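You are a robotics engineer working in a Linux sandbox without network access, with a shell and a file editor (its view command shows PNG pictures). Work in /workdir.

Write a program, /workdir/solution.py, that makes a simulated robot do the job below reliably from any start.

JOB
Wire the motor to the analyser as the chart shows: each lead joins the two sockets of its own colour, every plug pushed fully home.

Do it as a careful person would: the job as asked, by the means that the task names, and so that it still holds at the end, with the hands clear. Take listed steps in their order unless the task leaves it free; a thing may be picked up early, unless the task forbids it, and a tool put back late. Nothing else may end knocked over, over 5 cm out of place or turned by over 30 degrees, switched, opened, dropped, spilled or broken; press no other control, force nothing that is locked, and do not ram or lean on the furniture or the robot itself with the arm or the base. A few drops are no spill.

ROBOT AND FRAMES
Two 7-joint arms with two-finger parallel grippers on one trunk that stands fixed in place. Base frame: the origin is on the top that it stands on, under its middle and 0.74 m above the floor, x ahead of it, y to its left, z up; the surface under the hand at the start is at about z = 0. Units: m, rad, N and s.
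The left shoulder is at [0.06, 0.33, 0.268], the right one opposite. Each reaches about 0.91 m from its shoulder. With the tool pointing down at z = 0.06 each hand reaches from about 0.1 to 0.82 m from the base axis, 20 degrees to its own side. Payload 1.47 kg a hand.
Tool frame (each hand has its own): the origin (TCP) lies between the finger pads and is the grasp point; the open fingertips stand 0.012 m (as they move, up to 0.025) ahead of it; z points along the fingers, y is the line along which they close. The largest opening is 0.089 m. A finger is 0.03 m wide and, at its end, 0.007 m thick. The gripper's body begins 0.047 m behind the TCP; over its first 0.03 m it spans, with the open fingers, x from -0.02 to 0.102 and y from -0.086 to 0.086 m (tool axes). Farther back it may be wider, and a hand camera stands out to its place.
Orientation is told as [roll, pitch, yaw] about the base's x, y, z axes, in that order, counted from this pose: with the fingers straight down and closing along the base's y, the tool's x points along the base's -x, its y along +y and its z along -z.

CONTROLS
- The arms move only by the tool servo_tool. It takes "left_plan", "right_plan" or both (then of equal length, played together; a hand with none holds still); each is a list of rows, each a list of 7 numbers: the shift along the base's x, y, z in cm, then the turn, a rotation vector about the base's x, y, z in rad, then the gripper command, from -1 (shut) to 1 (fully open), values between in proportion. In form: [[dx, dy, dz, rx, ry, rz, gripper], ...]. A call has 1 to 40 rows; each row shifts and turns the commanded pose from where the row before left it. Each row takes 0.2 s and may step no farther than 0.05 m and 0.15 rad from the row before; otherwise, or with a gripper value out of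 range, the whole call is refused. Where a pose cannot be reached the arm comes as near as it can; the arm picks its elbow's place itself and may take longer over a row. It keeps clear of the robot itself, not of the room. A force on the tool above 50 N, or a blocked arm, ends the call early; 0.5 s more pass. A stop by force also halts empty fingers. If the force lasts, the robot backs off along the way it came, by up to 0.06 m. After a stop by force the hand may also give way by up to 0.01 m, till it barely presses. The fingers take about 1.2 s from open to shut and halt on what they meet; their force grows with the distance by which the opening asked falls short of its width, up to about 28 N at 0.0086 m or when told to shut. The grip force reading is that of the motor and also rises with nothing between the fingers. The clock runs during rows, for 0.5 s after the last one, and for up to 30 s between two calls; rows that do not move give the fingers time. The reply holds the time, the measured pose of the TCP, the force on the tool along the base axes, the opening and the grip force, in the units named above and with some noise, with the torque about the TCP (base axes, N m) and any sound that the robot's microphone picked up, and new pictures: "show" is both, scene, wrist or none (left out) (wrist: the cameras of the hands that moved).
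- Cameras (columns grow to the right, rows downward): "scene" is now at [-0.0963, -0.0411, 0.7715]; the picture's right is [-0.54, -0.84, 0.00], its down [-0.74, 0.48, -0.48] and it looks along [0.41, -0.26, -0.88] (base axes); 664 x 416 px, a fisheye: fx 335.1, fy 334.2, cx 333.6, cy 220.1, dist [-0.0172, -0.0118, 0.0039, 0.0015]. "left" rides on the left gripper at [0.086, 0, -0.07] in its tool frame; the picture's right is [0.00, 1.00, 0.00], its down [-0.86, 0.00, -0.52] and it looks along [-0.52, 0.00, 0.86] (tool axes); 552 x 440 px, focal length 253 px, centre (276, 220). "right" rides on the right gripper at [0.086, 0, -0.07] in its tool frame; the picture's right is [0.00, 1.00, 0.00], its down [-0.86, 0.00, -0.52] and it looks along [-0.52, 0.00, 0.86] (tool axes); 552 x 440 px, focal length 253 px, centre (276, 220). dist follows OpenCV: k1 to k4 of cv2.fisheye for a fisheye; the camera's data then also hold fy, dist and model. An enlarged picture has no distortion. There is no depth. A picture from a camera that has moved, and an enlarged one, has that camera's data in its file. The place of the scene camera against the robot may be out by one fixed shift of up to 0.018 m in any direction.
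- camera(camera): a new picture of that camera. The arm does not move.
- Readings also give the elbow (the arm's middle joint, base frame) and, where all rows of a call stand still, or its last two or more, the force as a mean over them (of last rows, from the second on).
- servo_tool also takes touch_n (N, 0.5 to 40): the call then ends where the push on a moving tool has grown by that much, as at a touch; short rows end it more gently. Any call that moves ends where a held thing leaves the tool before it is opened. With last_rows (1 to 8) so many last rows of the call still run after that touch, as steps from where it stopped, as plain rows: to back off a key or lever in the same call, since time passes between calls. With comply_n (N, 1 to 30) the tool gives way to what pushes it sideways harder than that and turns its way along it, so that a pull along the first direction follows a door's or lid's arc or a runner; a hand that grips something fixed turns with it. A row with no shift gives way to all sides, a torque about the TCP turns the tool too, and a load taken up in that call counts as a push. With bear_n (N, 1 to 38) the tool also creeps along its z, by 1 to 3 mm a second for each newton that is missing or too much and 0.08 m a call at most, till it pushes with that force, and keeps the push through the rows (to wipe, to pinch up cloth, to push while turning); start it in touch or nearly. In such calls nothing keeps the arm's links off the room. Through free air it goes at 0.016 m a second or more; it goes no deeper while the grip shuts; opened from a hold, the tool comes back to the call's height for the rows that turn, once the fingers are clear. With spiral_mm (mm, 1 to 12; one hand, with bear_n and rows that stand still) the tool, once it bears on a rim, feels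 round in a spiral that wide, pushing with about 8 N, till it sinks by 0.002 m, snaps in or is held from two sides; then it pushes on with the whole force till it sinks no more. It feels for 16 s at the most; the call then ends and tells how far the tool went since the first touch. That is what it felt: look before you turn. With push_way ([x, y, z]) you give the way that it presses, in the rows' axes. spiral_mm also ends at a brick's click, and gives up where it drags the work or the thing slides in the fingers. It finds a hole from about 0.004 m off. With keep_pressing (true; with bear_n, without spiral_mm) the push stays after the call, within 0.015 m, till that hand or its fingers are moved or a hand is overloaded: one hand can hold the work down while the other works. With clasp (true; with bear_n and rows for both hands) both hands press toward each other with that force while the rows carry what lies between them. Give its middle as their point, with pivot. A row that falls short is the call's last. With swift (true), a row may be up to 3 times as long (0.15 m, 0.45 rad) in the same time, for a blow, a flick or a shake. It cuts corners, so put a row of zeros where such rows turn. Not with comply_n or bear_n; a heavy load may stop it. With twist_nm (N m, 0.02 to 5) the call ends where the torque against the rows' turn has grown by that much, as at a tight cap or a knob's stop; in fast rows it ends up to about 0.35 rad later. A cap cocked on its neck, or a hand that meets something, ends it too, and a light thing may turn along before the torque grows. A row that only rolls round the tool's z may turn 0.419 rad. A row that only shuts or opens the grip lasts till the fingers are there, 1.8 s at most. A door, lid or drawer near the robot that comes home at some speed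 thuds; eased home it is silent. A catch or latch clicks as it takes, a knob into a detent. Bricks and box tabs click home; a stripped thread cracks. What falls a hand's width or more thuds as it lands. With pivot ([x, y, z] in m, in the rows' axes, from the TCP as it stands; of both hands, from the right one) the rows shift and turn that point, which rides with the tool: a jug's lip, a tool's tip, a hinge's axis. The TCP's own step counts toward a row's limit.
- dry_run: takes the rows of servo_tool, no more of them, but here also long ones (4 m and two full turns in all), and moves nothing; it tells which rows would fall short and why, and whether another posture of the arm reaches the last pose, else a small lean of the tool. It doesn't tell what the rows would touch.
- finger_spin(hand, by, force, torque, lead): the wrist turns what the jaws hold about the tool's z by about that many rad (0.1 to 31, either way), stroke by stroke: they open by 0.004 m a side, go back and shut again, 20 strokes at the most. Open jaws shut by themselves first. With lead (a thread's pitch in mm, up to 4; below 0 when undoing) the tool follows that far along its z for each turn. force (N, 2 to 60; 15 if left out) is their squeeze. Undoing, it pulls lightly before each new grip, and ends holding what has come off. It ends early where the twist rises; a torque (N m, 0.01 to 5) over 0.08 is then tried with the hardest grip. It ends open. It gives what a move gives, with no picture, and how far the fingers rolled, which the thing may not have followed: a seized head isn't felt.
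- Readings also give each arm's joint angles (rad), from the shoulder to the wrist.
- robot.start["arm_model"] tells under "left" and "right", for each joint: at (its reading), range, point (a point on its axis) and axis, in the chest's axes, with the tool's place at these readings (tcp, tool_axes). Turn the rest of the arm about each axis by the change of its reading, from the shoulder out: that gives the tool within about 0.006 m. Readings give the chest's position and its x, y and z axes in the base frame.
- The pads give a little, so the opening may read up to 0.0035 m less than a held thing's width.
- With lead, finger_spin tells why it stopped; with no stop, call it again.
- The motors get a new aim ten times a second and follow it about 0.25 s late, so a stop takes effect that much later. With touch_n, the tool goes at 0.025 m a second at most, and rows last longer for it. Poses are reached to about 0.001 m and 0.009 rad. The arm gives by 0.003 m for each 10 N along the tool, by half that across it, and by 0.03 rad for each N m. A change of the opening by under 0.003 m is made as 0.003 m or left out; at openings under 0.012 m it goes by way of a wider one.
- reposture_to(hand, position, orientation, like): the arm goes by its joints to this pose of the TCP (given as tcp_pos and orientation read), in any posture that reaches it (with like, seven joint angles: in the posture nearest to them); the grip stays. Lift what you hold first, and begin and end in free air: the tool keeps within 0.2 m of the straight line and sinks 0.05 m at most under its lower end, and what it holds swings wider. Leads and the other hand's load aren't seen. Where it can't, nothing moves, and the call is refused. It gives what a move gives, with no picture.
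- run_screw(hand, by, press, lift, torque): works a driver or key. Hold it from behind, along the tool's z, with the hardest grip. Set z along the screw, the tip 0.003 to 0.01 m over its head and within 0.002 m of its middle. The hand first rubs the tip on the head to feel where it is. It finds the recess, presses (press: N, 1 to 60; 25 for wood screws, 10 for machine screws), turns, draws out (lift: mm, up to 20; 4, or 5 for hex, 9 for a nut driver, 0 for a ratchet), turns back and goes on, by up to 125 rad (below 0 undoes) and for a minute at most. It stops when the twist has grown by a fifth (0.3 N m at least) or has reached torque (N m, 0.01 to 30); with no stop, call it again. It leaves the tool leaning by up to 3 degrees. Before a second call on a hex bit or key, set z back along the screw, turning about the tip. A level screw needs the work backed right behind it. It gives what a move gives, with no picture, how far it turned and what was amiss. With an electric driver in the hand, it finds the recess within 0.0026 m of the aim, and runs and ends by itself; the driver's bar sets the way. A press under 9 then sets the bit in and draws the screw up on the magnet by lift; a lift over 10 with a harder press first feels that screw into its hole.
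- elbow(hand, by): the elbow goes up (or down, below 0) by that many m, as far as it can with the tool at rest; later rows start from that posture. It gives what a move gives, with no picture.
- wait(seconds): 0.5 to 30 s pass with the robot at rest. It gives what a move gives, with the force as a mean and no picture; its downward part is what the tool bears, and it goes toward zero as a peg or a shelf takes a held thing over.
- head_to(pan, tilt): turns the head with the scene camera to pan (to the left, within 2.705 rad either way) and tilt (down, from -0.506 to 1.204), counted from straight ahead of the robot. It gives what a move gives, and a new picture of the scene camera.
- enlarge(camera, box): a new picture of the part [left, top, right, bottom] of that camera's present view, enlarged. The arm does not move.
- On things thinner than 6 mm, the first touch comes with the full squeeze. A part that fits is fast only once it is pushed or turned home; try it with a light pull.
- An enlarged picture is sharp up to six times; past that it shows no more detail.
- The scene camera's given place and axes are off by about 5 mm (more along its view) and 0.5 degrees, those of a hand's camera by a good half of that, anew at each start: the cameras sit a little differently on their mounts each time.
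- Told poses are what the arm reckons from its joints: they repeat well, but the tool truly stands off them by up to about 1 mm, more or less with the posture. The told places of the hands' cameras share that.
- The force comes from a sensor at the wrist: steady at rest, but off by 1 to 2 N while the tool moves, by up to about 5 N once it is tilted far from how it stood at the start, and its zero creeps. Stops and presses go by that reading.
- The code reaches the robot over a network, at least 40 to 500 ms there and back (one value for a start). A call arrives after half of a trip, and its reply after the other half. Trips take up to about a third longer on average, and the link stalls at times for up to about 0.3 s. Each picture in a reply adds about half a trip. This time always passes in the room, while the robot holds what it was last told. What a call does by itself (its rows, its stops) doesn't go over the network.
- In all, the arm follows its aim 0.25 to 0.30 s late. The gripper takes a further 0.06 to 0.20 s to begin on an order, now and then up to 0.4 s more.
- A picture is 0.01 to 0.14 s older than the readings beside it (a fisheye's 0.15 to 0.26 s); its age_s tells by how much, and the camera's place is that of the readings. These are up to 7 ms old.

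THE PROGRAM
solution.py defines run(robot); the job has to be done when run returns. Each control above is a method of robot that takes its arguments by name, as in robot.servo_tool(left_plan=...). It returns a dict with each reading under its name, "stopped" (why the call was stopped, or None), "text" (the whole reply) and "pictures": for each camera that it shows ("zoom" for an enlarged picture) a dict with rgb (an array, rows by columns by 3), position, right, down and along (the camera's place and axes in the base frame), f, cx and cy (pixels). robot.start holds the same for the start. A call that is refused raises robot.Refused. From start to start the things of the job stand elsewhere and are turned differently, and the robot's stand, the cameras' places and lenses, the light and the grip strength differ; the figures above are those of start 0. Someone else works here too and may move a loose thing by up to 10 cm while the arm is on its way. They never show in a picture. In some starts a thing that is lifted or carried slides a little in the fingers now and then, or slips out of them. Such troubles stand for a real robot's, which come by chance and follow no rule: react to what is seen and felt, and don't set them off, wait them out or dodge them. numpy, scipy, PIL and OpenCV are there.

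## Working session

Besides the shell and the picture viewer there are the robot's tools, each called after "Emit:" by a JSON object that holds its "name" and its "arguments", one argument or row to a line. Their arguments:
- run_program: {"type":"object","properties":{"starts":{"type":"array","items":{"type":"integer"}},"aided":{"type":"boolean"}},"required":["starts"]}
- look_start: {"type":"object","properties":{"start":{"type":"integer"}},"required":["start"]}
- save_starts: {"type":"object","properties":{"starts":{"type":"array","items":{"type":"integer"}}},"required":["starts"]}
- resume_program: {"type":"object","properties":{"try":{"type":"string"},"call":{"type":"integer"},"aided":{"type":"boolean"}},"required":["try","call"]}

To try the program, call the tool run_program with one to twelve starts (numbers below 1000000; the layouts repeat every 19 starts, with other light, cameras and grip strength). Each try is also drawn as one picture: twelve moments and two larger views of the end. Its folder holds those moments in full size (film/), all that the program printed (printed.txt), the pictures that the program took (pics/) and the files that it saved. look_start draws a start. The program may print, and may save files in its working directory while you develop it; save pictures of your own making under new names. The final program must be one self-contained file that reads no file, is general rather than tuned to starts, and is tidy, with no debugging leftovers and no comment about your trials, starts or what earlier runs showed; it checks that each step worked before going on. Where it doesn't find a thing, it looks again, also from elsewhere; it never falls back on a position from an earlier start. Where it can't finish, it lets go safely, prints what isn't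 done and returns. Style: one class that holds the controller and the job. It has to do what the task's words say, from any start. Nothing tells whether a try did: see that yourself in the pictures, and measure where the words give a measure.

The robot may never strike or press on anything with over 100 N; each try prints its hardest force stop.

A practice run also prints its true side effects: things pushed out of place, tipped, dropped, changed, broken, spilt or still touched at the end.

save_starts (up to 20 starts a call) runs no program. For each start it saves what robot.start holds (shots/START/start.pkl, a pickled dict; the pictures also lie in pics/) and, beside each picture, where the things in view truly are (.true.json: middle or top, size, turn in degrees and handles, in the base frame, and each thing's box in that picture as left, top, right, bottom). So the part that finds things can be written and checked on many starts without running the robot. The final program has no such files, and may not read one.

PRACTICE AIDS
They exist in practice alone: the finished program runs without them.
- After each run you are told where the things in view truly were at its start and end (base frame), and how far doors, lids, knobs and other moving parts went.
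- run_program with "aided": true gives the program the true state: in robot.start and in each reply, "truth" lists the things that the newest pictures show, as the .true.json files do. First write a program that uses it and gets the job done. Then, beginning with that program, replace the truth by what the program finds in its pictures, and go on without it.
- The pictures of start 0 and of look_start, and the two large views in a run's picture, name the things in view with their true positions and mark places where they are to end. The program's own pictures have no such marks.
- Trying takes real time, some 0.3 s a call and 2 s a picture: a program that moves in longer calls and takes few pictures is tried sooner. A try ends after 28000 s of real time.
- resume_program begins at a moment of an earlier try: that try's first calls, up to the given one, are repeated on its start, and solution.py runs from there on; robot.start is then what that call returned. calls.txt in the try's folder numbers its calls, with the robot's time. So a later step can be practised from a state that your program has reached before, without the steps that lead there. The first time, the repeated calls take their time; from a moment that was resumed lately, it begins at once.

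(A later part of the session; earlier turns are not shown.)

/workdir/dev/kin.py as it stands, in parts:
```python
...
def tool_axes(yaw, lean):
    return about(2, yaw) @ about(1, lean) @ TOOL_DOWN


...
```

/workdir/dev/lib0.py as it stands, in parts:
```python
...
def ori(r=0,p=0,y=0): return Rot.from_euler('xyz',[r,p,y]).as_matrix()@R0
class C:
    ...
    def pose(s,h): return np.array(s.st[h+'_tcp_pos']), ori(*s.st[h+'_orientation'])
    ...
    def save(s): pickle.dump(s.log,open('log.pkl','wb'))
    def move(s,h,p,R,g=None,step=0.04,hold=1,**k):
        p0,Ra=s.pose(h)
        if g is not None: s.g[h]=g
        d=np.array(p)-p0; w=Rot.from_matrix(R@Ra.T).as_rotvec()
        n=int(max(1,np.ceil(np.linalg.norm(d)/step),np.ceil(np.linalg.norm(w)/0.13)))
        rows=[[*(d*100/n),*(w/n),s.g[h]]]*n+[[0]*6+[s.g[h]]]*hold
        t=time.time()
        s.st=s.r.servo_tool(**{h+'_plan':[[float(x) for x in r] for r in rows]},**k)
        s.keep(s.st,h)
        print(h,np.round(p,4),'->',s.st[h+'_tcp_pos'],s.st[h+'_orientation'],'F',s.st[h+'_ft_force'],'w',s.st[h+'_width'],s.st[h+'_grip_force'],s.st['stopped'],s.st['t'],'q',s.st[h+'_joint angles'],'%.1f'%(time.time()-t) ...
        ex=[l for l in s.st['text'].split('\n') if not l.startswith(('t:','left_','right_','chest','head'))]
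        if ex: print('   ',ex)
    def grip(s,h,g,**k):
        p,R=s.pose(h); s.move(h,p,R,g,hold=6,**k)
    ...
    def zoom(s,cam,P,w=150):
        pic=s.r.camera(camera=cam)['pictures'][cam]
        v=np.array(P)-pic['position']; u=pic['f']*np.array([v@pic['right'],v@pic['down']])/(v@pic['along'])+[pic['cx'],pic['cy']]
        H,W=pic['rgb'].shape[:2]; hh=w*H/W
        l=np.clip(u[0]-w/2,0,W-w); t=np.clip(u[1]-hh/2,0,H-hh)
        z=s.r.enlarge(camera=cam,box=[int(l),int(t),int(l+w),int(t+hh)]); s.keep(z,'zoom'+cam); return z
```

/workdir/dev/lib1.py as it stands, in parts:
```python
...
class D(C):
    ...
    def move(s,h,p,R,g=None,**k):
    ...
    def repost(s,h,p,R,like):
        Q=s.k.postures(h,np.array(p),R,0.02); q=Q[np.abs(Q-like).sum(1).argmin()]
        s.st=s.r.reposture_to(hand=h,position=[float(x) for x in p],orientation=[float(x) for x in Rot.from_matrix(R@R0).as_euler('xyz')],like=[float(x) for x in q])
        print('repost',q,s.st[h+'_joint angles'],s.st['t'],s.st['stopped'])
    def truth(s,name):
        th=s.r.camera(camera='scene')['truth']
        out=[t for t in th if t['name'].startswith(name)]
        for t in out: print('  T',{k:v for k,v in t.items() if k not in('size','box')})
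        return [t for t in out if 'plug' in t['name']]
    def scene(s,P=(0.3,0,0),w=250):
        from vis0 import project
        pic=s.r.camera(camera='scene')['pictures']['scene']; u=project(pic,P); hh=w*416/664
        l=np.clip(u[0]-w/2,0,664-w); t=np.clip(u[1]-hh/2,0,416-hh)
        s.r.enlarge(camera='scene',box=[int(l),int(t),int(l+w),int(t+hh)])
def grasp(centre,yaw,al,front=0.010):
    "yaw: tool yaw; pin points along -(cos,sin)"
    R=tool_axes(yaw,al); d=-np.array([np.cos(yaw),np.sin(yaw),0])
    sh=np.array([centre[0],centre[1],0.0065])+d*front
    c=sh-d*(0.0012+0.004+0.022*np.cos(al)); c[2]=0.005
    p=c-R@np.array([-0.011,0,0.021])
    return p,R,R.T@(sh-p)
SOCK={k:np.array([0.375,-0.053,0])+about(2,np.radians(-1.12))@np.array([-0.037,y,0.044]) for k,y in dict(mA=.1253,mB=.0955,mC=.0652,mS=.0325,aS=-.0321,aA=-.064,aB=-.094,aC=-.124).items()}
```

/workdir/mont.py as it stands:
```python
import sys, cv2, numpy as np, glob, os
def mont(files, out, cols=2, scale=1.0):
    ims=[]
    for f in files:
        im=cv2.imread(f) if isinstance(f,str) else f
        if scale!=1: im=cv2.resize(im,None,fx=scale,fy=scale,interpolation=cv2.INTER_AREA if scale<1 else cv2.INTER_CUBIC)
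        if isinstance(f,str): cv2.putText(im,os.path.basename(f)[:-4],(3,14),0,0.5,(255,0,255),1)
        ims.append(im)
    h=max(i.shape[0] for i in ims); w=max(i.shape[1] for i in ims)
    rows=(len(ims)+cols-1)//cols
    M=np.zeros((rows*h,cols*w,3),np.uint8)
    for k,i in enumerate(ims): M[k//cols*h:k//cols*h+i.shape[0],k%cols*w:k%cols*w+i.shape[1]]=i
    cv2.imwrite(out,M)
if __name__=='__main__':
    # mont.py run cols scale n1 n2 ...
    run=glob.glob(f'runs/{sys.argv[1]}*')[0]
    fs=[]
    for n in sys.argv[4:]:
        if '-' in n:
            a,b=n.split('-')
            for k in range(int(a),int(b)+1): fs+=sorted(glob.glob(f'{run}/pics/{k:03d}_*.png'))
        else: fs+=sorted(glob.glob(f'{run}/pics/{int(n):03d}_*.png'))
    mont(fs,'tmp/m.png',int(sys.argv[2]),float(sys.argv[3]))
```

View /workdir/tmp/m.png

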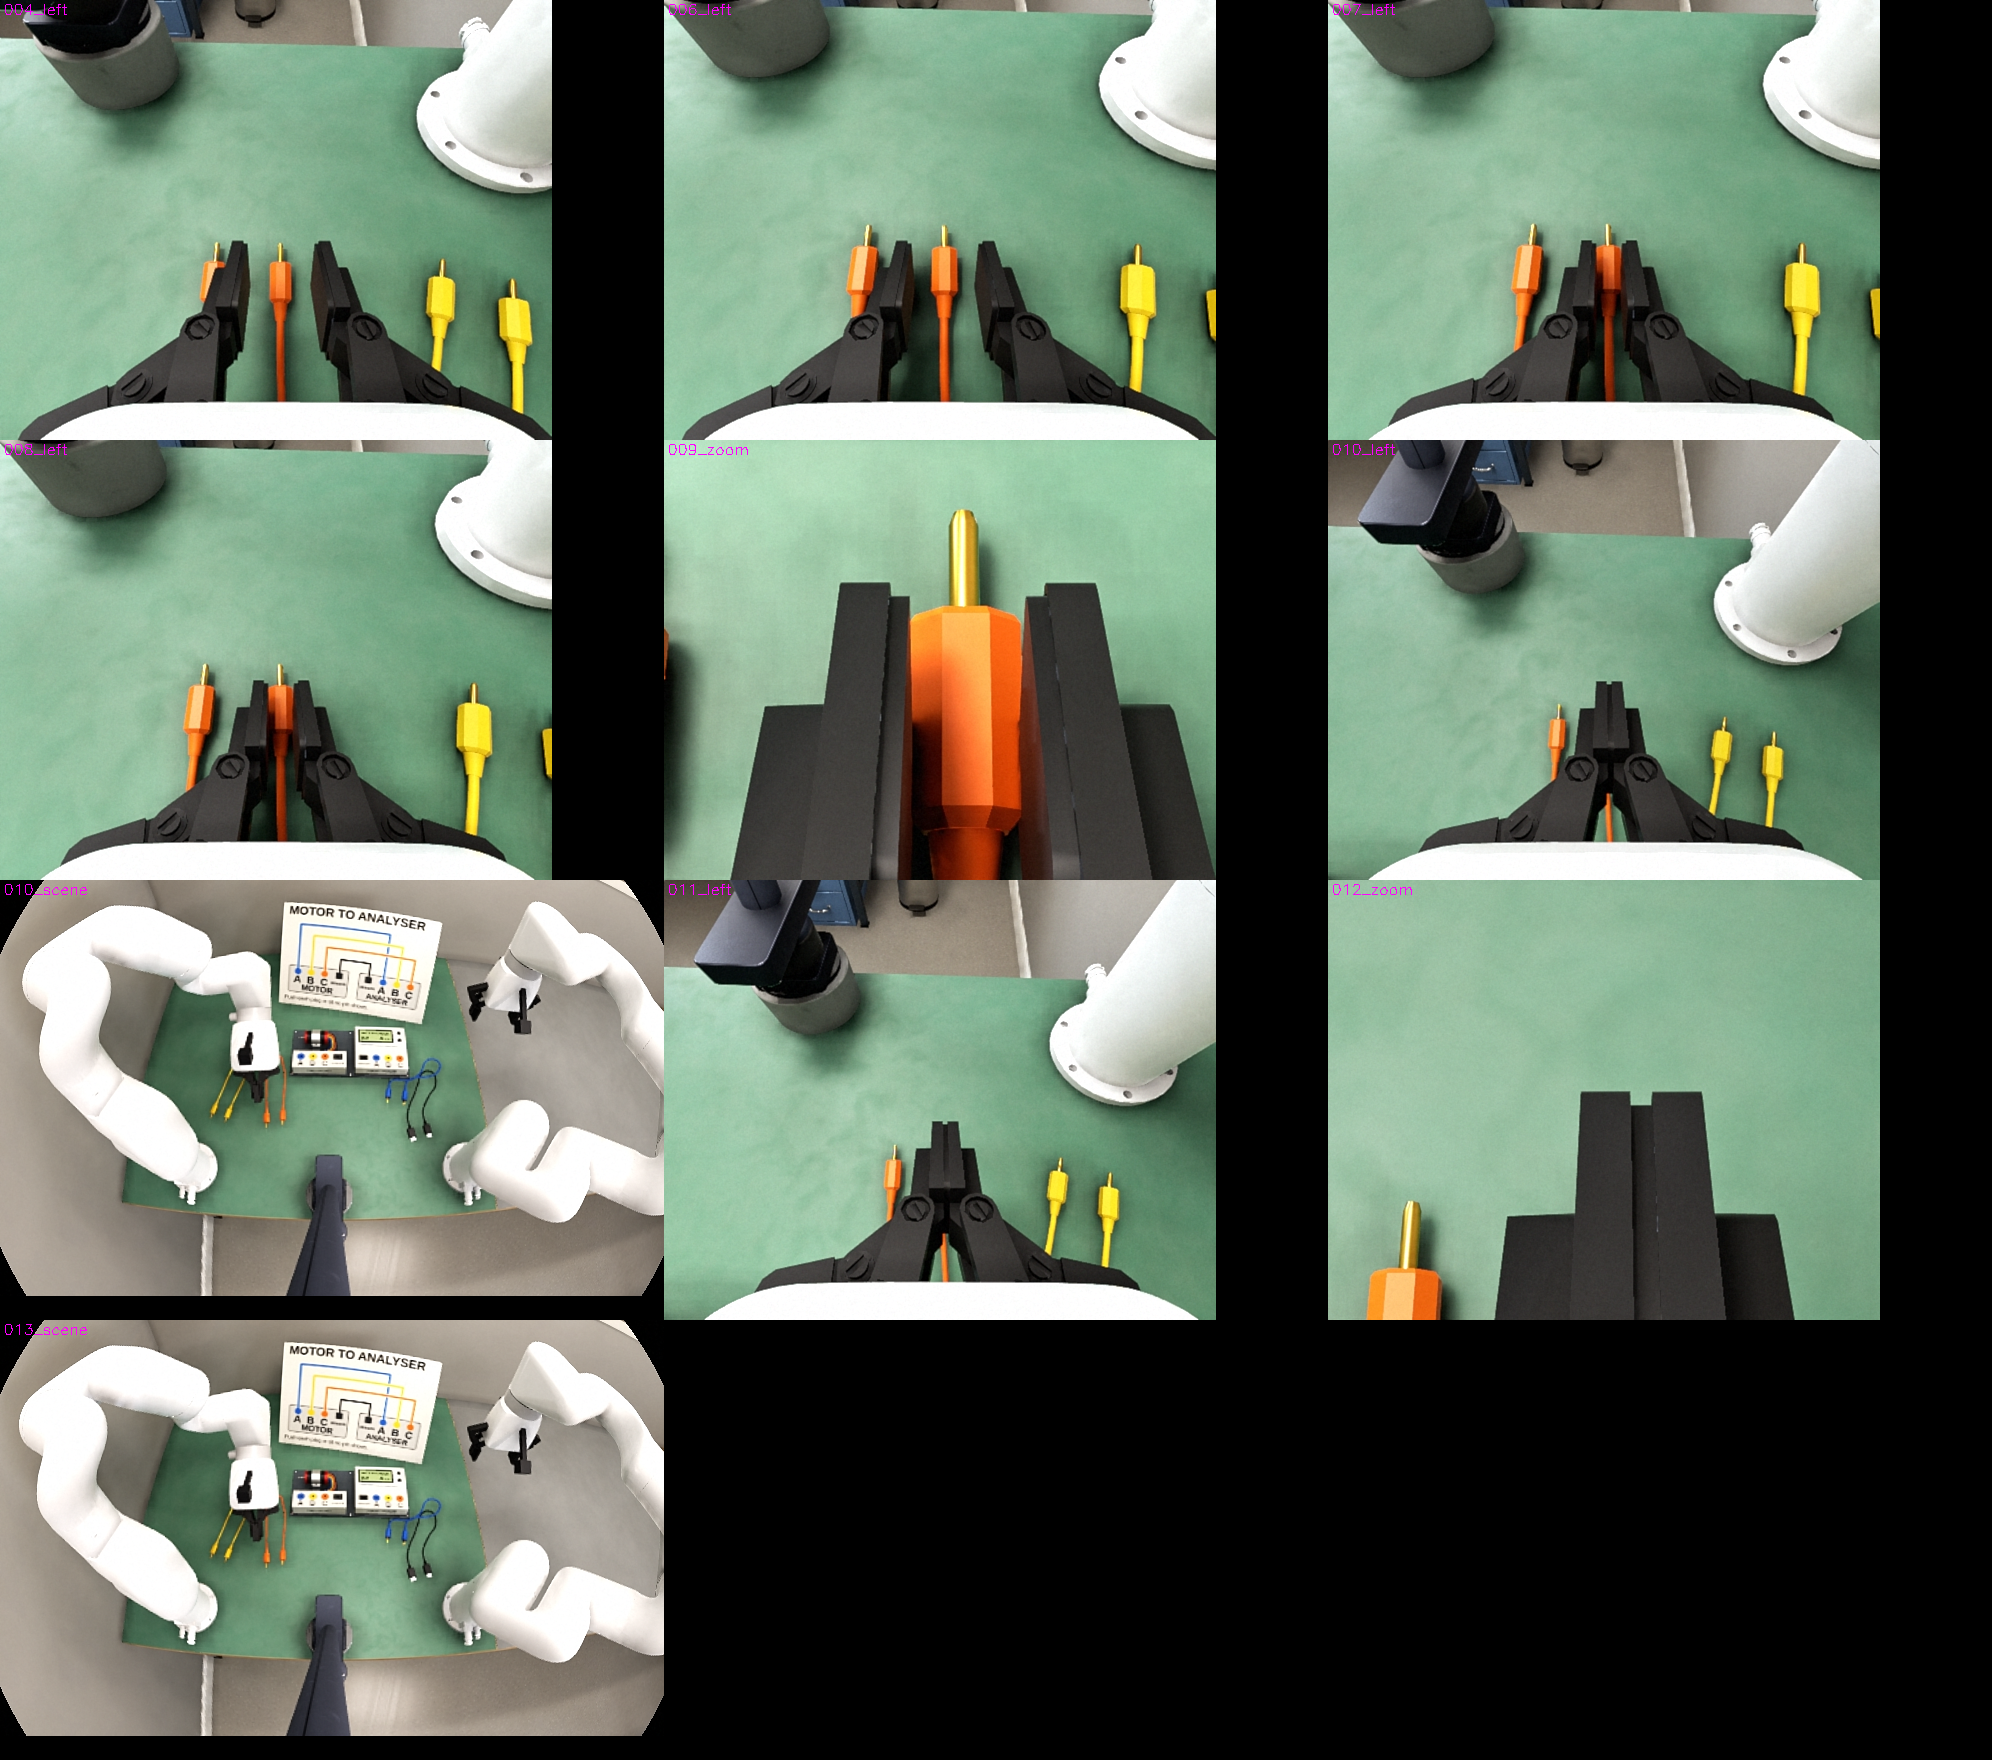

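```bash
cd /workdir; cat > solution.py <<'EOF'
import sys; sys.path.insert(0,'/workdir/dev')
from lib1 import *
def run(robot):
    c=D(robot); h='left'; al=np.radians(55)
    robot.head_to(pan=0,tilt=1.15)
    c.move('right',[0.33,-0.35,0.25],ori())
    p,R,sh=grasp([0.194,0.155],np.radians(2),al)
    c.repost(h,p+[0,0,0.12],R,[0.249,0.2,0.214,2.4,0.357,1.5,-2.9])
    c.move(h,p+[0,0,0.006],R,g=-0.3,hold=4)
    c.move(h,p-[0,0,0.003],R,step=0.0005,touch_n=2)
    p=c.pose(h)[0]+[0,0,0.001]
    c.move(h,p,R)
    c.grip(h,-1)
    for dz in (0,0.01,0.03,0.06,0.09,0.12):
        c.move(h,p+[0,0,dz],R,step=0.01)
        c.zoom(h,p+[0,0,dz]+R@sh,120)
    c.truth('orange')
    if c.st[h+'_width']<0.005: return
    R2=tool_axes(np.pi,al-np.pi/2); p2=SOCK['mC']-R2@sh
    c.move(h,(p+p2)/2+[0,0,0.11],tool_axes(np.pi/2,0.2),show='both')
    c.move(h,p2+[0,0,0.08],R2,show='both')
    c.zoom(h,SOCK['mC']+[0,0,0.08],120)
    c.truth('orange')
    c.move(h,p2+[0,0,0.018],R2,step=0.02,show='both')
    c.zoom(h,SOCK['mC']+[0,0,0.01],92)
    c.scene(SOCK['mC'],110)
    c.save()
EOF
sed -i 's/if ex: print/ex=[l for l in ex if "joints allow" not in l]\n        if ex: print/' dev/lib0.py
```

```text
(no output)
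```

Emit:
{"name": "run_program", "arguments": {
  "starts": [0,19],
  "aided": true
}}

```text
start 0: the program ran to its end; ended at 36 s after 36 calls; force stops 0; side effects: c lead is still touched; picture: runs/006_start0/film.png
truly, at the start (base frame, m): blue phase lead middle [0.315, -0.233, 0.004]; blue phase plug middle [0.255, -0.146, 0.006], turned 81.0 degrees; blue phase plug middle [0.248, -0.187, 0.006], turned 81.0 degrees; yellow phase lead middle [0.308, 0.246, 0.003]; yellow phase plug middle [0.211, 0.294, 0.006], turned 75.0 degrees; yellow phase plug middle [0.2, 0.253, 0.006], turned 75.0 degrees; orange phase lead middle [0.301, 0.138, 0.003]; orange phase plug middle [0.194, 0.155, 0.006], turned 92.0 degrees; orange phase plug middle [0.196, 0.113, 0.006], turned 92.0 degrees; sensor lead middle [0.254, -0.234, 0.003]; sensor plug middle [0.152, -0.196, 0.006], turned 102.0 degrees; sensor plug middle [0.161, -0.238, 0.006], turned 102.0 degrees; wiring chart middle [0.613, -0.073, 0.133], turned -101.0 degrees; motor test rig middle [0.375, -0.053, 0.027], turned -91.0 degrees
truly, at the end (base frame, m): blue phase lead middle [0.315, -0.233, 0.004]; blue phase plug middle [0.255, -0.146, 0.006], turned 81.0 degrees; blue phase plug middle [0.248, -0.187, 0.006], turned 81.0 degrees; yellow phase lead middle [0.308, 0.246, 0.003]; yellow phase plug middle [0.211, 0.294, 0.006], turned 75.0 degrees; yellow phase plug middle [0.2, 0.253, 0.006], turned 75.0 degrees; orange phase lead middle [0.307, 0.097, 0.1]; orange phase plug middle [0.338, 0.014, 0.072], turned -90.0 degrees; orange phase plug middle [0.208, 0.098, 0.009], turned -102.0 degrees; sensor lead middle [0.254, -0.234, 0.003]; sensor plug middle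 [0.152, -0.196, 0.006], turned 102.0 degrees; sensor plug middle [0.161, -0.238, 0.006], turned 102.0 degrees; motor test rig middle [0.375, -0.053, 0.027], turned -91.0 degrees; wiring chart middle [0.613, -0.073, 0.133], turned -101.0 degrees
414, 0.401, 1.279, -2.946] 1.0
left [0.2128 0.1556 0.0277] -> [0.2127, 0.1557, 0.0278] [0.002, 0.96, 0.036] F [0.2, -0.1, -1.0] w 0.0129 27.6 None 15.5 q [0.403, 0.365, 0.058, 2.414, 0.401, 1.279, -2.946] 0.7
left [0.2128 0.1556 0.0377] -> [0.2129, 0.1554, 0.0371] [0.002, 0.96, 0.036] F [0.2, -0.1, -1.3] w 0.0129 27.9 None 17.0 q [0.401, 0.337, 0.059, 2.417, 0.398, 1.304, -2.937] 0.7
left [0.2128 0.1556 0.0577] -> [0.2132, 0.1552, 0.0581] [0.002, 0.96, 0.036] F [-0.1, 0.1, -1.1] w 0.0129 27.6 None 18.8 q [0.394, 0.274, 0.061, 2.423, 0.393, 1.358, -2.918] 1.0
left [0.2128 0.1556 0.0877] -> [0.2126, 0.1555, 0.0874] [-0.012, 0.962, 0.024] F [0.1, 0.1, -1.1] w 0.0129 28.1 None 20.6 q [0.386, 0.188, 0.063, 2.424, 0.389, 1.436, -2.901] 1.2
left [0.2128 0.1556 0.1177] -> [0.2128, 0.156, 0.1181] [0.004, 0.96, 0.038] F [0.1, 0.0, -1.2] w 0.0129 28.0 None 22.7 q [0.379, 0.108, 0.065, 2.414, 0.382, 1.524, -2.864] 1.2
left [0.2128 0.1556 0.1477] -> [0.2125, 0.1551, 0.1477] [0.004, 0.96, 0.037] F [0.2, 0.1, -1.0] w 0.0129 28.5 None 24.6 q [0.375, 0.038, 0.066, 2.396, 0.382, 1.607, -2.836] 1.0
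  T {'name': 'orange phase lead', 'centre': [0.293, 0.15, 0.056], 'corners': [[0.217, 0.155, 0.126], [0.217, 0.11, 0.009], [0.356, 0.158, 0.035], [0.351, 0.182, 0.056]], 'top_z': 0.126}
  T {'name': 'orange phase plug', 'centre': [0.194, 0.154, 0.127], 'yaw': 92.0, 'tilt': 93, 'foot_top_z': [0.119, 0.135]}
  T {'name': 'orange phase plug', 'centre': [0.194, 0.107, 0.007], 'yaw': 102.0, 'tilt': 86, 'foot_top_z': [-0.004, 0.018]}
left [0.2858 0.0843 0.1602] -> [0.2857, 0.085, 0.1608] [-0.007, 0.203, 1.567] F [-0.4, 0.5, -0.3] w 0.0129 28.0 None 28.6 q [0.278, -0.541, 0.48, 2.726, 0.536, 0.834, -1.211] 3.3
left [0.3588 0.0129 0.1527] -> [0.3592, 0.0135, 0.1524] [0.004, -0.615, -3.14] F [0.0, 0.1, -0.6] w 0.0129 27.5 None 32.4 q [0.099, 0.417, 0.602, 1.833, 0.164, 1.436, 0.658] 3.8
  T {'name': 'orange phase lead', 'centre': [0.285, 0.092, 0.142], 'corners': [[0.222, 0.096, 0.03], [0.337, 0.013, 0.157], [0.337, 0.013, 0.157], [0.286, 0.144, 0.163]], 'top_z': 0.194}
  T {'name': 'orange phase plug', 'centre': [0.338, 0.013, 0.134], 'yaw': -90.0, 'tilt': 4, 'foot_top_z': [0.109, 0.158]}
  T {'name': 'orange phase plug', 'centre': [0.204, 0.096, 0.016], 'yaw': -109.0, 'tilt': 51, 'foot_top_z': [-0.006, 0.037]}
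left [0.3588 0.0129 0.0907] -> [0.3578, 0.0139, 0.0906] [-0.007, -0.607, -3.135] F [-0.2, 0.1, -0.5] w 0.0129 28.3 None 34.8 q [0.134, 0.511, 0.567, 1.892, 0.117, 1.29, 0.653] 1.9

start 19: the program ran to its end; ended at 33 s after 36 calls; force stops 0; side effects: c lead is still touched; picture: runs/006_start19/film.png
truly, at the start (base frame, m): blue phase lead middle [0.315, -0.232, 0.004]; blue phase plug middle [0.255, -0.146, 0.006], turned 81.0 degrees; blue phase plug middle [0.248, -0.187, 0.006], turned 81.0 degrees; yellow phase lead middle [0.308, 0.246, 0.003]; yellow phase plug middle [0.211, 0.294, 0.006], turned 75.0 degrees; yellow phase plug middle [0.2, 0.253, 0.006], turned 75.0 degrees; orange phase lead middle [0.301, 0.138, 0.003]; orange phase plug middle [0.194, 0.155, 0.006], turned 92.0 degrees; orange phase plug middle [0.196, 0.113, 0.006], turned 92.0 degrees; sensor lead middle [0.254, -0.234, 0.003]; sensor plug middle [0.153, -0.196, 0.006], turned 102.0 degrees; sensor plug middle [0.161, -0.237, 0.006], turned 102.0 degrees; motor test rig middle [0.375, -0.053, 0.027], turned -91.0 degrees; wiring chart middle [0.613, -0.073, 0.133], turned -101.0 degrees
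truly, at the end (base frame, m): blue phase lead middle [0.315, -0.232, 0.004]; blue phase plug middle [0.255, -0.146, 0.006], turned 81.0 degrees; blue phase plug middle [0.248, -0.187, 0.006], turned 81.0 degrees; yellow phase lead middle [0.308, 0.246, 0.003]; yellow phase plug middle [0.211, 0.294, 0.006], turned 75.0 degrees; yellow phase plug middle [0.2, 0.253, 0.006], turned 75.0 degrees; orange phase lead middle [0.311, 0.098, 0.099]; orange phase plug middle [0.338, 0.013, 0.072], turned -90.0 degrees; orange phase plug middle [0.209, 0.099, 0.009], turned -102.0 degrees; sensor lead middle [0.254, -0.234, 0.003]; sensor plug middle [0.153, -0.196, 0.006], turned 102.0 degrees; sensor plug middle [0.161, -0.237, 0.006], turned 102.0 degrees; motor test rig middle [0.375, -0.053, 0.027], turned -91.0 degrees; wiring chart middle [0.613, -0.073, 0.133], turned -101.0 degrees
.368, 0.11, 2.414, 0.384, 1.272, -2.925] 1.1
left [0.2132 0.1556 0.0277] -> [0.214, 0.1556, 0.0276] [-0.003, 0.96, 0.04] F [-0.4, 0.2, -0.8] w 0.013 27.6 None 14.4 q [0.346, 0.367, 0.108, 2.416, 0.391, 1.271, -2.934] 0.8
left [0.2132 0.1556 0.0377] -> [0.2131, 0.1554, 0.038] [-0.003, 0.96, 0.031] F [-0.3, 0.3, -1.0] w 0.013 27.5 None 15.9 q [0.346, 0.335, 0.112, 2.419, 0.386, 1.299, -2.927] 0.8
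left [0.2132 0.1556 0.0577] -> [0.2125, 0.1559, 0.0576] [-0.003, 0.959, 0.031] F [0.0, 0.3, -1.0] w 0.013 27.8 None 17.4 q [0.339, 0.274, 0.115, 2.428, 0.382, 1.349, -2.911] 0.9
left [0.2132 0.1556 0.0877] -> [0.2134, 0.1558, 0.0881] [0.012, 0.965, 0.044] F [-0.3, 0.1, -1.0] w 0.013 28.1 None 19.3 q [0.332, 0.195, 0.119, 2.419, 0.377, 1.442, -2.878] 1.2
left [0.2132 0.1556 0.1177] -> [0.213, 0.1554, 0.1177] [-0.003, 0.958, 0.031] F [-0.3, 0.2, -1.0] w 0.013 27.6 None 21.1 q [0.325, 0.108, 0.12, 2.417, 0.38, 1.518, -2.862] 1.1
left [0.2132 0.1556 0.1477] -> [0.2136, 0.1555, 0.1481] [-0.004, 0.964, 0.033] F [-0.3, 0.1, -1.4] w 0.013 27.6 None 23.0 q [0.318, 0.044, 0.119, 2.393, 0.38, 1.609, -2.84] 1.1
  T {'name': 'orange phase lead', 'centre': [0.294, 0.149, 0.058], 'corners': [[0.218, 0.156, 0.127], [0.217, 0.11, 0.009], [0.357, 0.155, 0.037], [0.353, 0.18, 0.058]], 'top_z': 0.127}
  T {'name': 'orange phase plug', 'centre': [0.195, 0.155, 0.127], 'yaw': 92.0, 'tilt': 90, 'foot_top_z': [0.12, 0.133]}
  T {'name': 'orange phase plug', 'centre': [0.194, 0.108, 0.007], 'yaw': 102.0, 'tilt': 85, 'foot_top_z': [-0.004, 0.018]}
left [0.286  0.0843 0.1602] -> [0.2864, 0.0838, 0.1592] [-0.002, 0.197, 1.572] F [-0.1, -0.5, 0.2] w 0.013 27.9 None 26.8 q [0.234, -0.534, 0.522, 2.717, 0.557, 0.843, -1.222] 3.6
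left [0.3588 0.0129 0.1527] -> [0.3593, 0.0124, 0.1518] [0.0, -0.613, 3.14] F [-0.2, 0.1, -0.8] w 0.013 28.0 None 30.6 q [0.07, 0.433, 0.644, 1.827, 0.14, 1.436, 0.677] 4.0
  T {'name': 'orange phase lead', 'centre': [0.29, 0.093, 0.139], 'corners': [[0.224, 0.097, 0.029], [0.338, 0.013, 0.156], [0.338, 0.013, 0.156], [0.293, 0.145, 0.159]], 'top_z': 0.193}
  T {'name': 'orange phase plug', 'centre': [0.338, 0.013, 0.133], 'yaw': -90.0, 'tilt': 1, 'foot_top_z': [0.109, 0.157]}
  T {'name': 'orange phase plug', 'centre': [0.205, 0.097, 0.015], 'yaw': -109.0, 'tilt': 53, 'foot_top_z': [-0.006, 0.037]}
left [0.3588 0.0129 0.0907] -> [0.359, 0.0128, 0.0906] [0.0, -0.613, 3.138] F [-0.2, 0.1, -0.6] w 0.013 27.7 None 32.8 q [0.077, 0.539, 0.637, 1.883, 0.079, 1.292, 0.675] 1.9
```

```bash
cd /workdir; head -8 runs/006_start0/printed.txt; ls runs/006_start0/pics/*.png | xargs -n1 basename | tr '\n' ' '; python3 - <<'EOF'
import glob
from mont import mont
fs=sorted(glob.glob('runs/006_start0/pics/*.png'))
z=[f for f in fs if 'zoom' in f]
mont([z[0],z[2],z[5],z[6],z[7],z[8]]+[f for f in fs if 'scene' in f][-5:-1:3]+[f for f in fs if 'left' in f][-1:],'tmp/m.png',3)
EOF
```

```text
right [ 0.33 -0.35  0.25] -> [0.3297, -0.3498, 0.2502] [0.0, 0.002, 0.002] F [-0.5, 0.1, -0.1] w 0.0888 0.1 None 3.6 q [0.801, -0.951, -0.639, 2.557, -0.511, 1.449, -2.679] 0.6
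repost [ 0.1771  0.0426  0.2625  2.3987  0.3767  1.6001 -2.8343] [0.403, 0.038, 0.033, 2.403, 0.384, 1.599, -2.843] 4.9 None
left [0.2127 0.1557 0.0321] -> [0.2124, 0.1558, 0.0329] [0.002, 0.96, 0.037] F [0.2, 0.1, -1.0] w 0.0313 0.0 None 7.0 q [0.405, 0.349, 0.056, 2.417, 0.401, 1.292, -2.943] 0.6
left [0.2127 0.1557 0.0231] -> [0.2128, 0.1556, 0.0267] [0.002, 0.96, 0.035] F [0.1, -0.1, -0.4] w 0.0313 0.1 stopped in row 15 (left hand): the force on the tool changed by as much as was asked; the commanded pose now lies on the row's line, as far along as the tool got 10.7 q [0.405, 0.368, 0.058, 2.412, 0.401, 1.278, -2.948] 1.2
    ["stopped in row 15 (left hand): the force on the tool changed by as much as was asked; the commanded pose now lies on the row's line, as far along as the tool got"]
left [0.2128 0.1556 0.0277] -> [0.2127, 0.1557, 0.0278] [0.002, 0.96, 0.036] F [0.2, -0.1, -1.0] w 0.0313 0.0 None 11.8 q [0.403, 0.365, 0.058, 2.414, 0.401, 1.279, -2.946] 0.3
left [0.2127 0.1557 0.0278] -> [0.2127, 0.1557, 0.0278] [0.002, 0.96, 0.036] F [0.2, 0.0, -1.2] w 0.0129 28.3 None 14.4 q [0.403, 0.365, 0.058, 2.414, 0.401, 1.279, -2.946] 1.0
left [0.2128 0.1556 0.0277] -> [0.2127, 0.1557, 0.0278] [0.002, 0.96, 0.036] F [0.2, -0.1, -1.0] w 0.0129 27.6 None 15.5 q [0.403, 0.365, 0.058, 2.414, 0.401, 1.279, -2.946] 0.7
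000_left.png 000_right.png 000_scene.png 001_scene.png 011_left.png 012_zoom.png 014_left.png 015_zoom.png 017_left.png 018_zoom.png 021_left.png 022_zoom.png 024_left.png 025_zoom.png 027_left.png 028_zoom.png 029_scene.png 030_left.png 030_scene.png 031_left.png 031_scene.png 032_left.png 033_zoom.png 034_scene.png 035_left.png 035_scene.png 036_left.png 037_zoom.png 038_scene.png 039_zoom.png 
```

View /workdir/tmp/m.png

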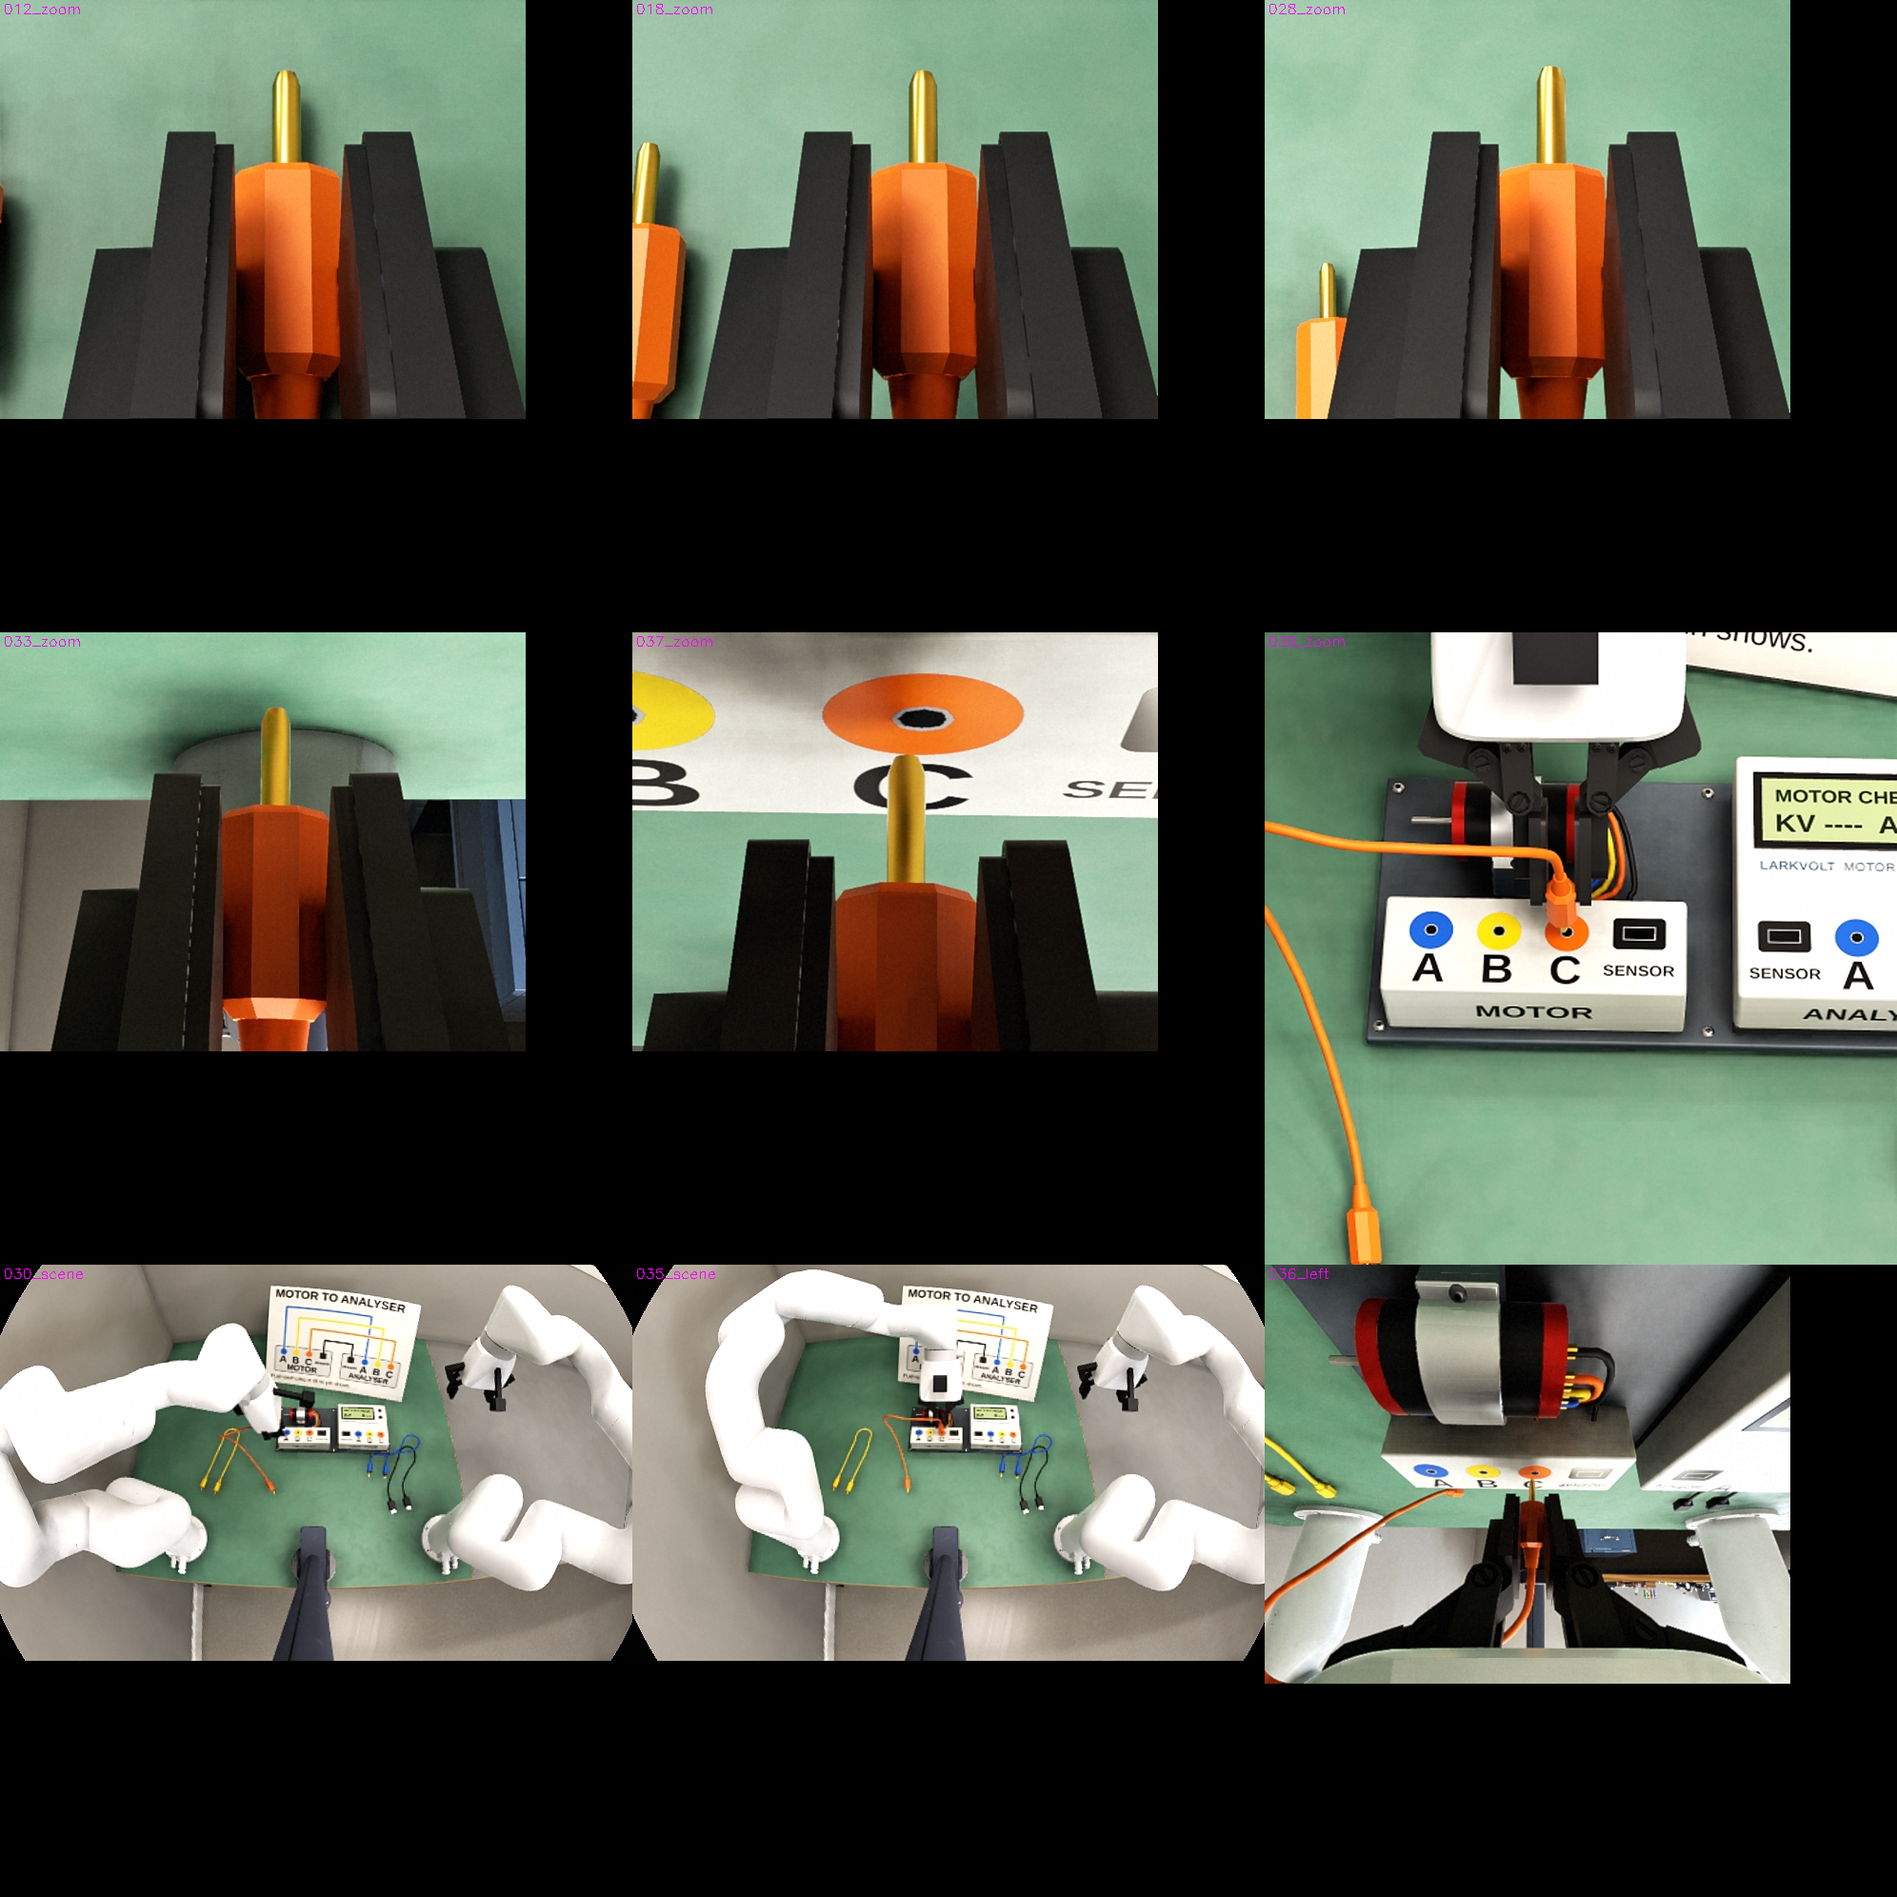

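```bash
cd /workdir; cat > solution.py <<'EOF'
import sys; sys.path.insert(0,'/workdir/dev')
from lib1 import *
def run(robot):
    c=D(robot); h='left'; al=np.radians(55); c.st=robot.wait(seconds=0.5); c.g[h]=-1
    p,R=c.pose(h); R=tool_axes(np.pi,al-np.pi/2); p=np.array([0.3590,0.0125,0.0906])
    for off in ([0,0.003],[0,0.002],[0,0.0012],[0.002,0],[-0.002,0],[0,-0.0015]):
        q=p+[*off,0]
        c.move(h,q,R); c.move(h,q,R)
        c.move(h,q-[0,0,0.008],R,step=0.0005,touch_n=2.5)
        c.zoom(h,SOCK['mC']+[0,0,0.006],92)
        c.move(h,c.pose(h)[0]*[1,1,0]+[0,0,p[2]],R)
    c.move(h,p,R); c.move(h,p,R)
    for k in range(1,12):
        q=c.pose(h)[0]
        c.st=robot.servo_tool(left_plan=[[0,0,-0.1,0,0,0,-1]]*2+[[0,0,0,0,0,0,-1]]*2)
        print(k,c.st[h+'_tcp_pos'],c.st[h+'_ft_force'],c.st[h+'_torque'],c.st['stopped'],[l for l in c.st['text'].split('\n') if not l.startswith(('t:','left','right','chest','head'))])
        if c.st[h+'_ft_force'][2]>22: break
    c.truth('orange')
    c.zoom(h,SOCK['mC']+[0,0,0.006],92)
    c.scene(SOCK['mC'],110)
    c.grip(h,-0.55)
    c.move(h,c.pose(h)[0]-R[:,2]*0.05,R,step=0.01,show='both')
    c.truth('orange')
    c.zoom(h,SOCK['mC']+[0,0,0.006],92)
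    c.move(h,[0.38,0.15,0.25],tool_axes(np.pi,-0.3),show='both')
    c.truth('orange')
    c.scene([0.3,0.05,0],200)
EOF
```

```text
(no output)
```

Emit:
{"name": "resume_program", "arguments": {
  "try": "006_start19",
  "call": 36,
  "aided": true
}}

```text
start 19: the program ran to its end; ended at 99 s after 64 calls; force stops 0; side effects: none; picture: runs/007_start19/film.png
truly, at the start (base frame, m): blue phase lead middle [0.315, -0.232, 0.004]; blue phase plug middle [0.255, -0.146, 0.006], turned 81.0 degrees; blue phase plug middle [0.248, -0.187, 0.006], turned 81.0 degrees; yellow phase lead middle [0.308, 0.246, 0.003]; yellow phase plug middle [0.211, 0.294, 0.006], turned 75.0 degrees; yellow phase plug middle [0.2, 0.253, 0.006], turned 75.0 degrees; orange phase lead middle [0.301, 0.138, 0.003]; orange phase plug middle [0.194, 0.155, 0.006], turned 92.0 degrees; orange phase plug middle [0.196, 0.113, 0.006], turned 92.0 degrees; sensor lead middle [0.254, -0.234, 0.003]; sensor plug middle [0.153, -0.196, 0.006], turned 102.0 degrees; sensor plug middle [0.161, -0.237, 0.006], turned 102.0 degrees; motor test rig middle [0.375, -0.053, 0.027], turned -91.0 degrees; wiring chart middle [0.613, -0.073, 0.133], turned -101.0 degrees
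truly, at the end (base frame, m): blue phase lead middle [0.315, -0.232, 0.004]; blue phase plug middle [0.255, -0.146, 0.006], turned 81.0 degrees; blue phase plug middle [0.248, -0.187, 0.006], turned 81.0 degrees; yellow phase lead middle [0.308, 0.246, 0.003]; yellow phase plug middle [0.211, 0.294, 0.006], turned 75.0 degrees; yellow phase plug middle [0.2, 0.253, 0.006], turned 75.0 degrees; orange phase lead middle [0.314, 0.095, 0.092]; orange phase plug middle [0.34, 0.012, 0.055], turned -90.0 degrees; orange phase plug middle [0.209, 0.098, 0.009], turned -103.0 degrees; sensor lead middle [0.254, -0.234, 0.003]; sensor plug middle [0.153, -0.196, 0.006], turned 102.0 degrees; sensor plug middle [0.161, -0.237, 0.006], turned 102.0 degrees; motor test rig middle [0.375, -0.053, 0.027], turned -91.0 degrees; wiring chart middle [0.613, -0.073, 0.133], turned -101.0 degrees
-0.02, 0.02, 0.04] None []
3 [0.3595, 0.0129, 0.0865] [-1.0, 1.1, 4.8] [0.06, 0.13, -0.01] None []
4 [0.3609, 0.0124, 0.0837] [1.8, -0.5, 2.0] [-0.04, -0.02, 0.04] None []
5 [0.3608, 0.0125, 0.0826] [1.8, 0.5, 4.1] [-0.03, -0.04, 0.05] None []
6 [0.3607, 0.0126, 0.0794] [2.3, -1.7, 1.0] [-0.08, -0.05, 0.06] None []
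7 [0.3609, 0.0125, 0.0789] [1.7, 0.5, 5.0] [0.0, 0.02, 0.02] None []
8 [0.3611, 0.0125, 0.0783] [1.5, -0.2, 7.4] [-0.04, 0.1, 0.04] None []
9 [0.3609, 0.0125, 0.0774] [1.0, 0.4, 10.5] [-0.02, 0.18, 0.03] None []
10 [0.3612, 0.0124, 0.0765] [0.5, 1.2, 14.0] [-0.01, 0.27, 0.03] None []
11 [0.361, 0.0124, 0.0734] [0.7, 0.8, 11.8] [0.04, 0.2, 0.02] None ['heard: snap']
  T {'name': 'orange phase lead', 'centre': [0.314, 0.095, 0.092], 'corners': [[0.231, 0.1, 0.016], [0.339, 0.012, 0.078], [0.342, 0.146, 0.12], [0.341, 0.146, 0.11]], 'top_z': 0.14}
  T {'name': 'orange phase plug', 'centre': [0.34, 0.012, 0.055], 'yaw': -90.0, 'tilt': 1, 'foot_top_z': [0.031, 0.079]}
  T {'name': 'orange phase plug', 'centre': [0.209, 0.098, 0.009], 'yaw': -103.0, 'tilt': 71, 'foot_top_z': [-0.007, 0.025]}
left [0.361  0.0124 0.0734] -> [0.3612, 0.0123, 0.0735] [0.005, -0.614, 3.14] F [0.5, -0.2, 0.0] w 0.0194 0.1 None 93.5 q [0.096, 0.572, 0.611, 1.883, 0.075, 1.257, 0.667] 1.3
left [0.3899 0.0123 0.1145] -> [0.3883, 0.013, 0.1095] [-0.003, -0.613, -3.136] F [-0.5, 0.0, -0.4] w 0.0194 0.0 None 95.6 q [0.096, 0.571, 0.602, 1.756, 0.068, 1.388, 0.674] 1.3
  T {'name': 'orange phase lead', 'centre': [0.314, 0.095, 0.092], 'corners': [[0.231, 0.1, 0.016], [0.339, 0.012, 0.078], [0.342, 0.145, 0.12], [0.341, 0.146, 0.11]], 'top_z': 0.14}
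  T {'name': 'orange phase plug', 'centre': [0.34, 0.012, 0.055], 'yaw': -90.0, 'tilt': 1, 'foot_top_z': [0.031, 0.079]}
  T {'name': 'orange phase plug', 'centre': [0.209, 0.098, 0.009], 'yaw': -103.0, 'tilt': 71, 'foot_top_z': [-0.007, 0.025]}
left [0.38 0.15 0.25] -> [0.3792, 0.1505, 0.2501] [0.005, -0.297, 3.141] F [-0.1, -0.2, -0.1] w 0.0194 0.1 None 97.9 q [-0.143, -0.164, 0.538, 2.1, 0.199, 1.464, 0.328] 1.2
  T {'name': 'orange phase lead', 'centre': [0.314, 0.095, 0.092], 'corners': [[0.231, 0.1, 0.016], [0.339, 0.012, 0.078], [0.342, 0.145, 0.12], [0.341, 0.146, 0.11]], 'top_z': 0.14}
  T {'name': 'orange phase plug', 'centre': [0.34, 0.012, 0.055], 'yaw': -90.0, 'tilt': 1, 'foot_top_z': [0.031, 0.079]}
  T {'name': 'orange phase plug', 'centre': [0.209, 0.098, 0.009], 'yaw': -103.0, 'tilt': 71, 'foot_top_z': [-0.007, 0.025]}
```

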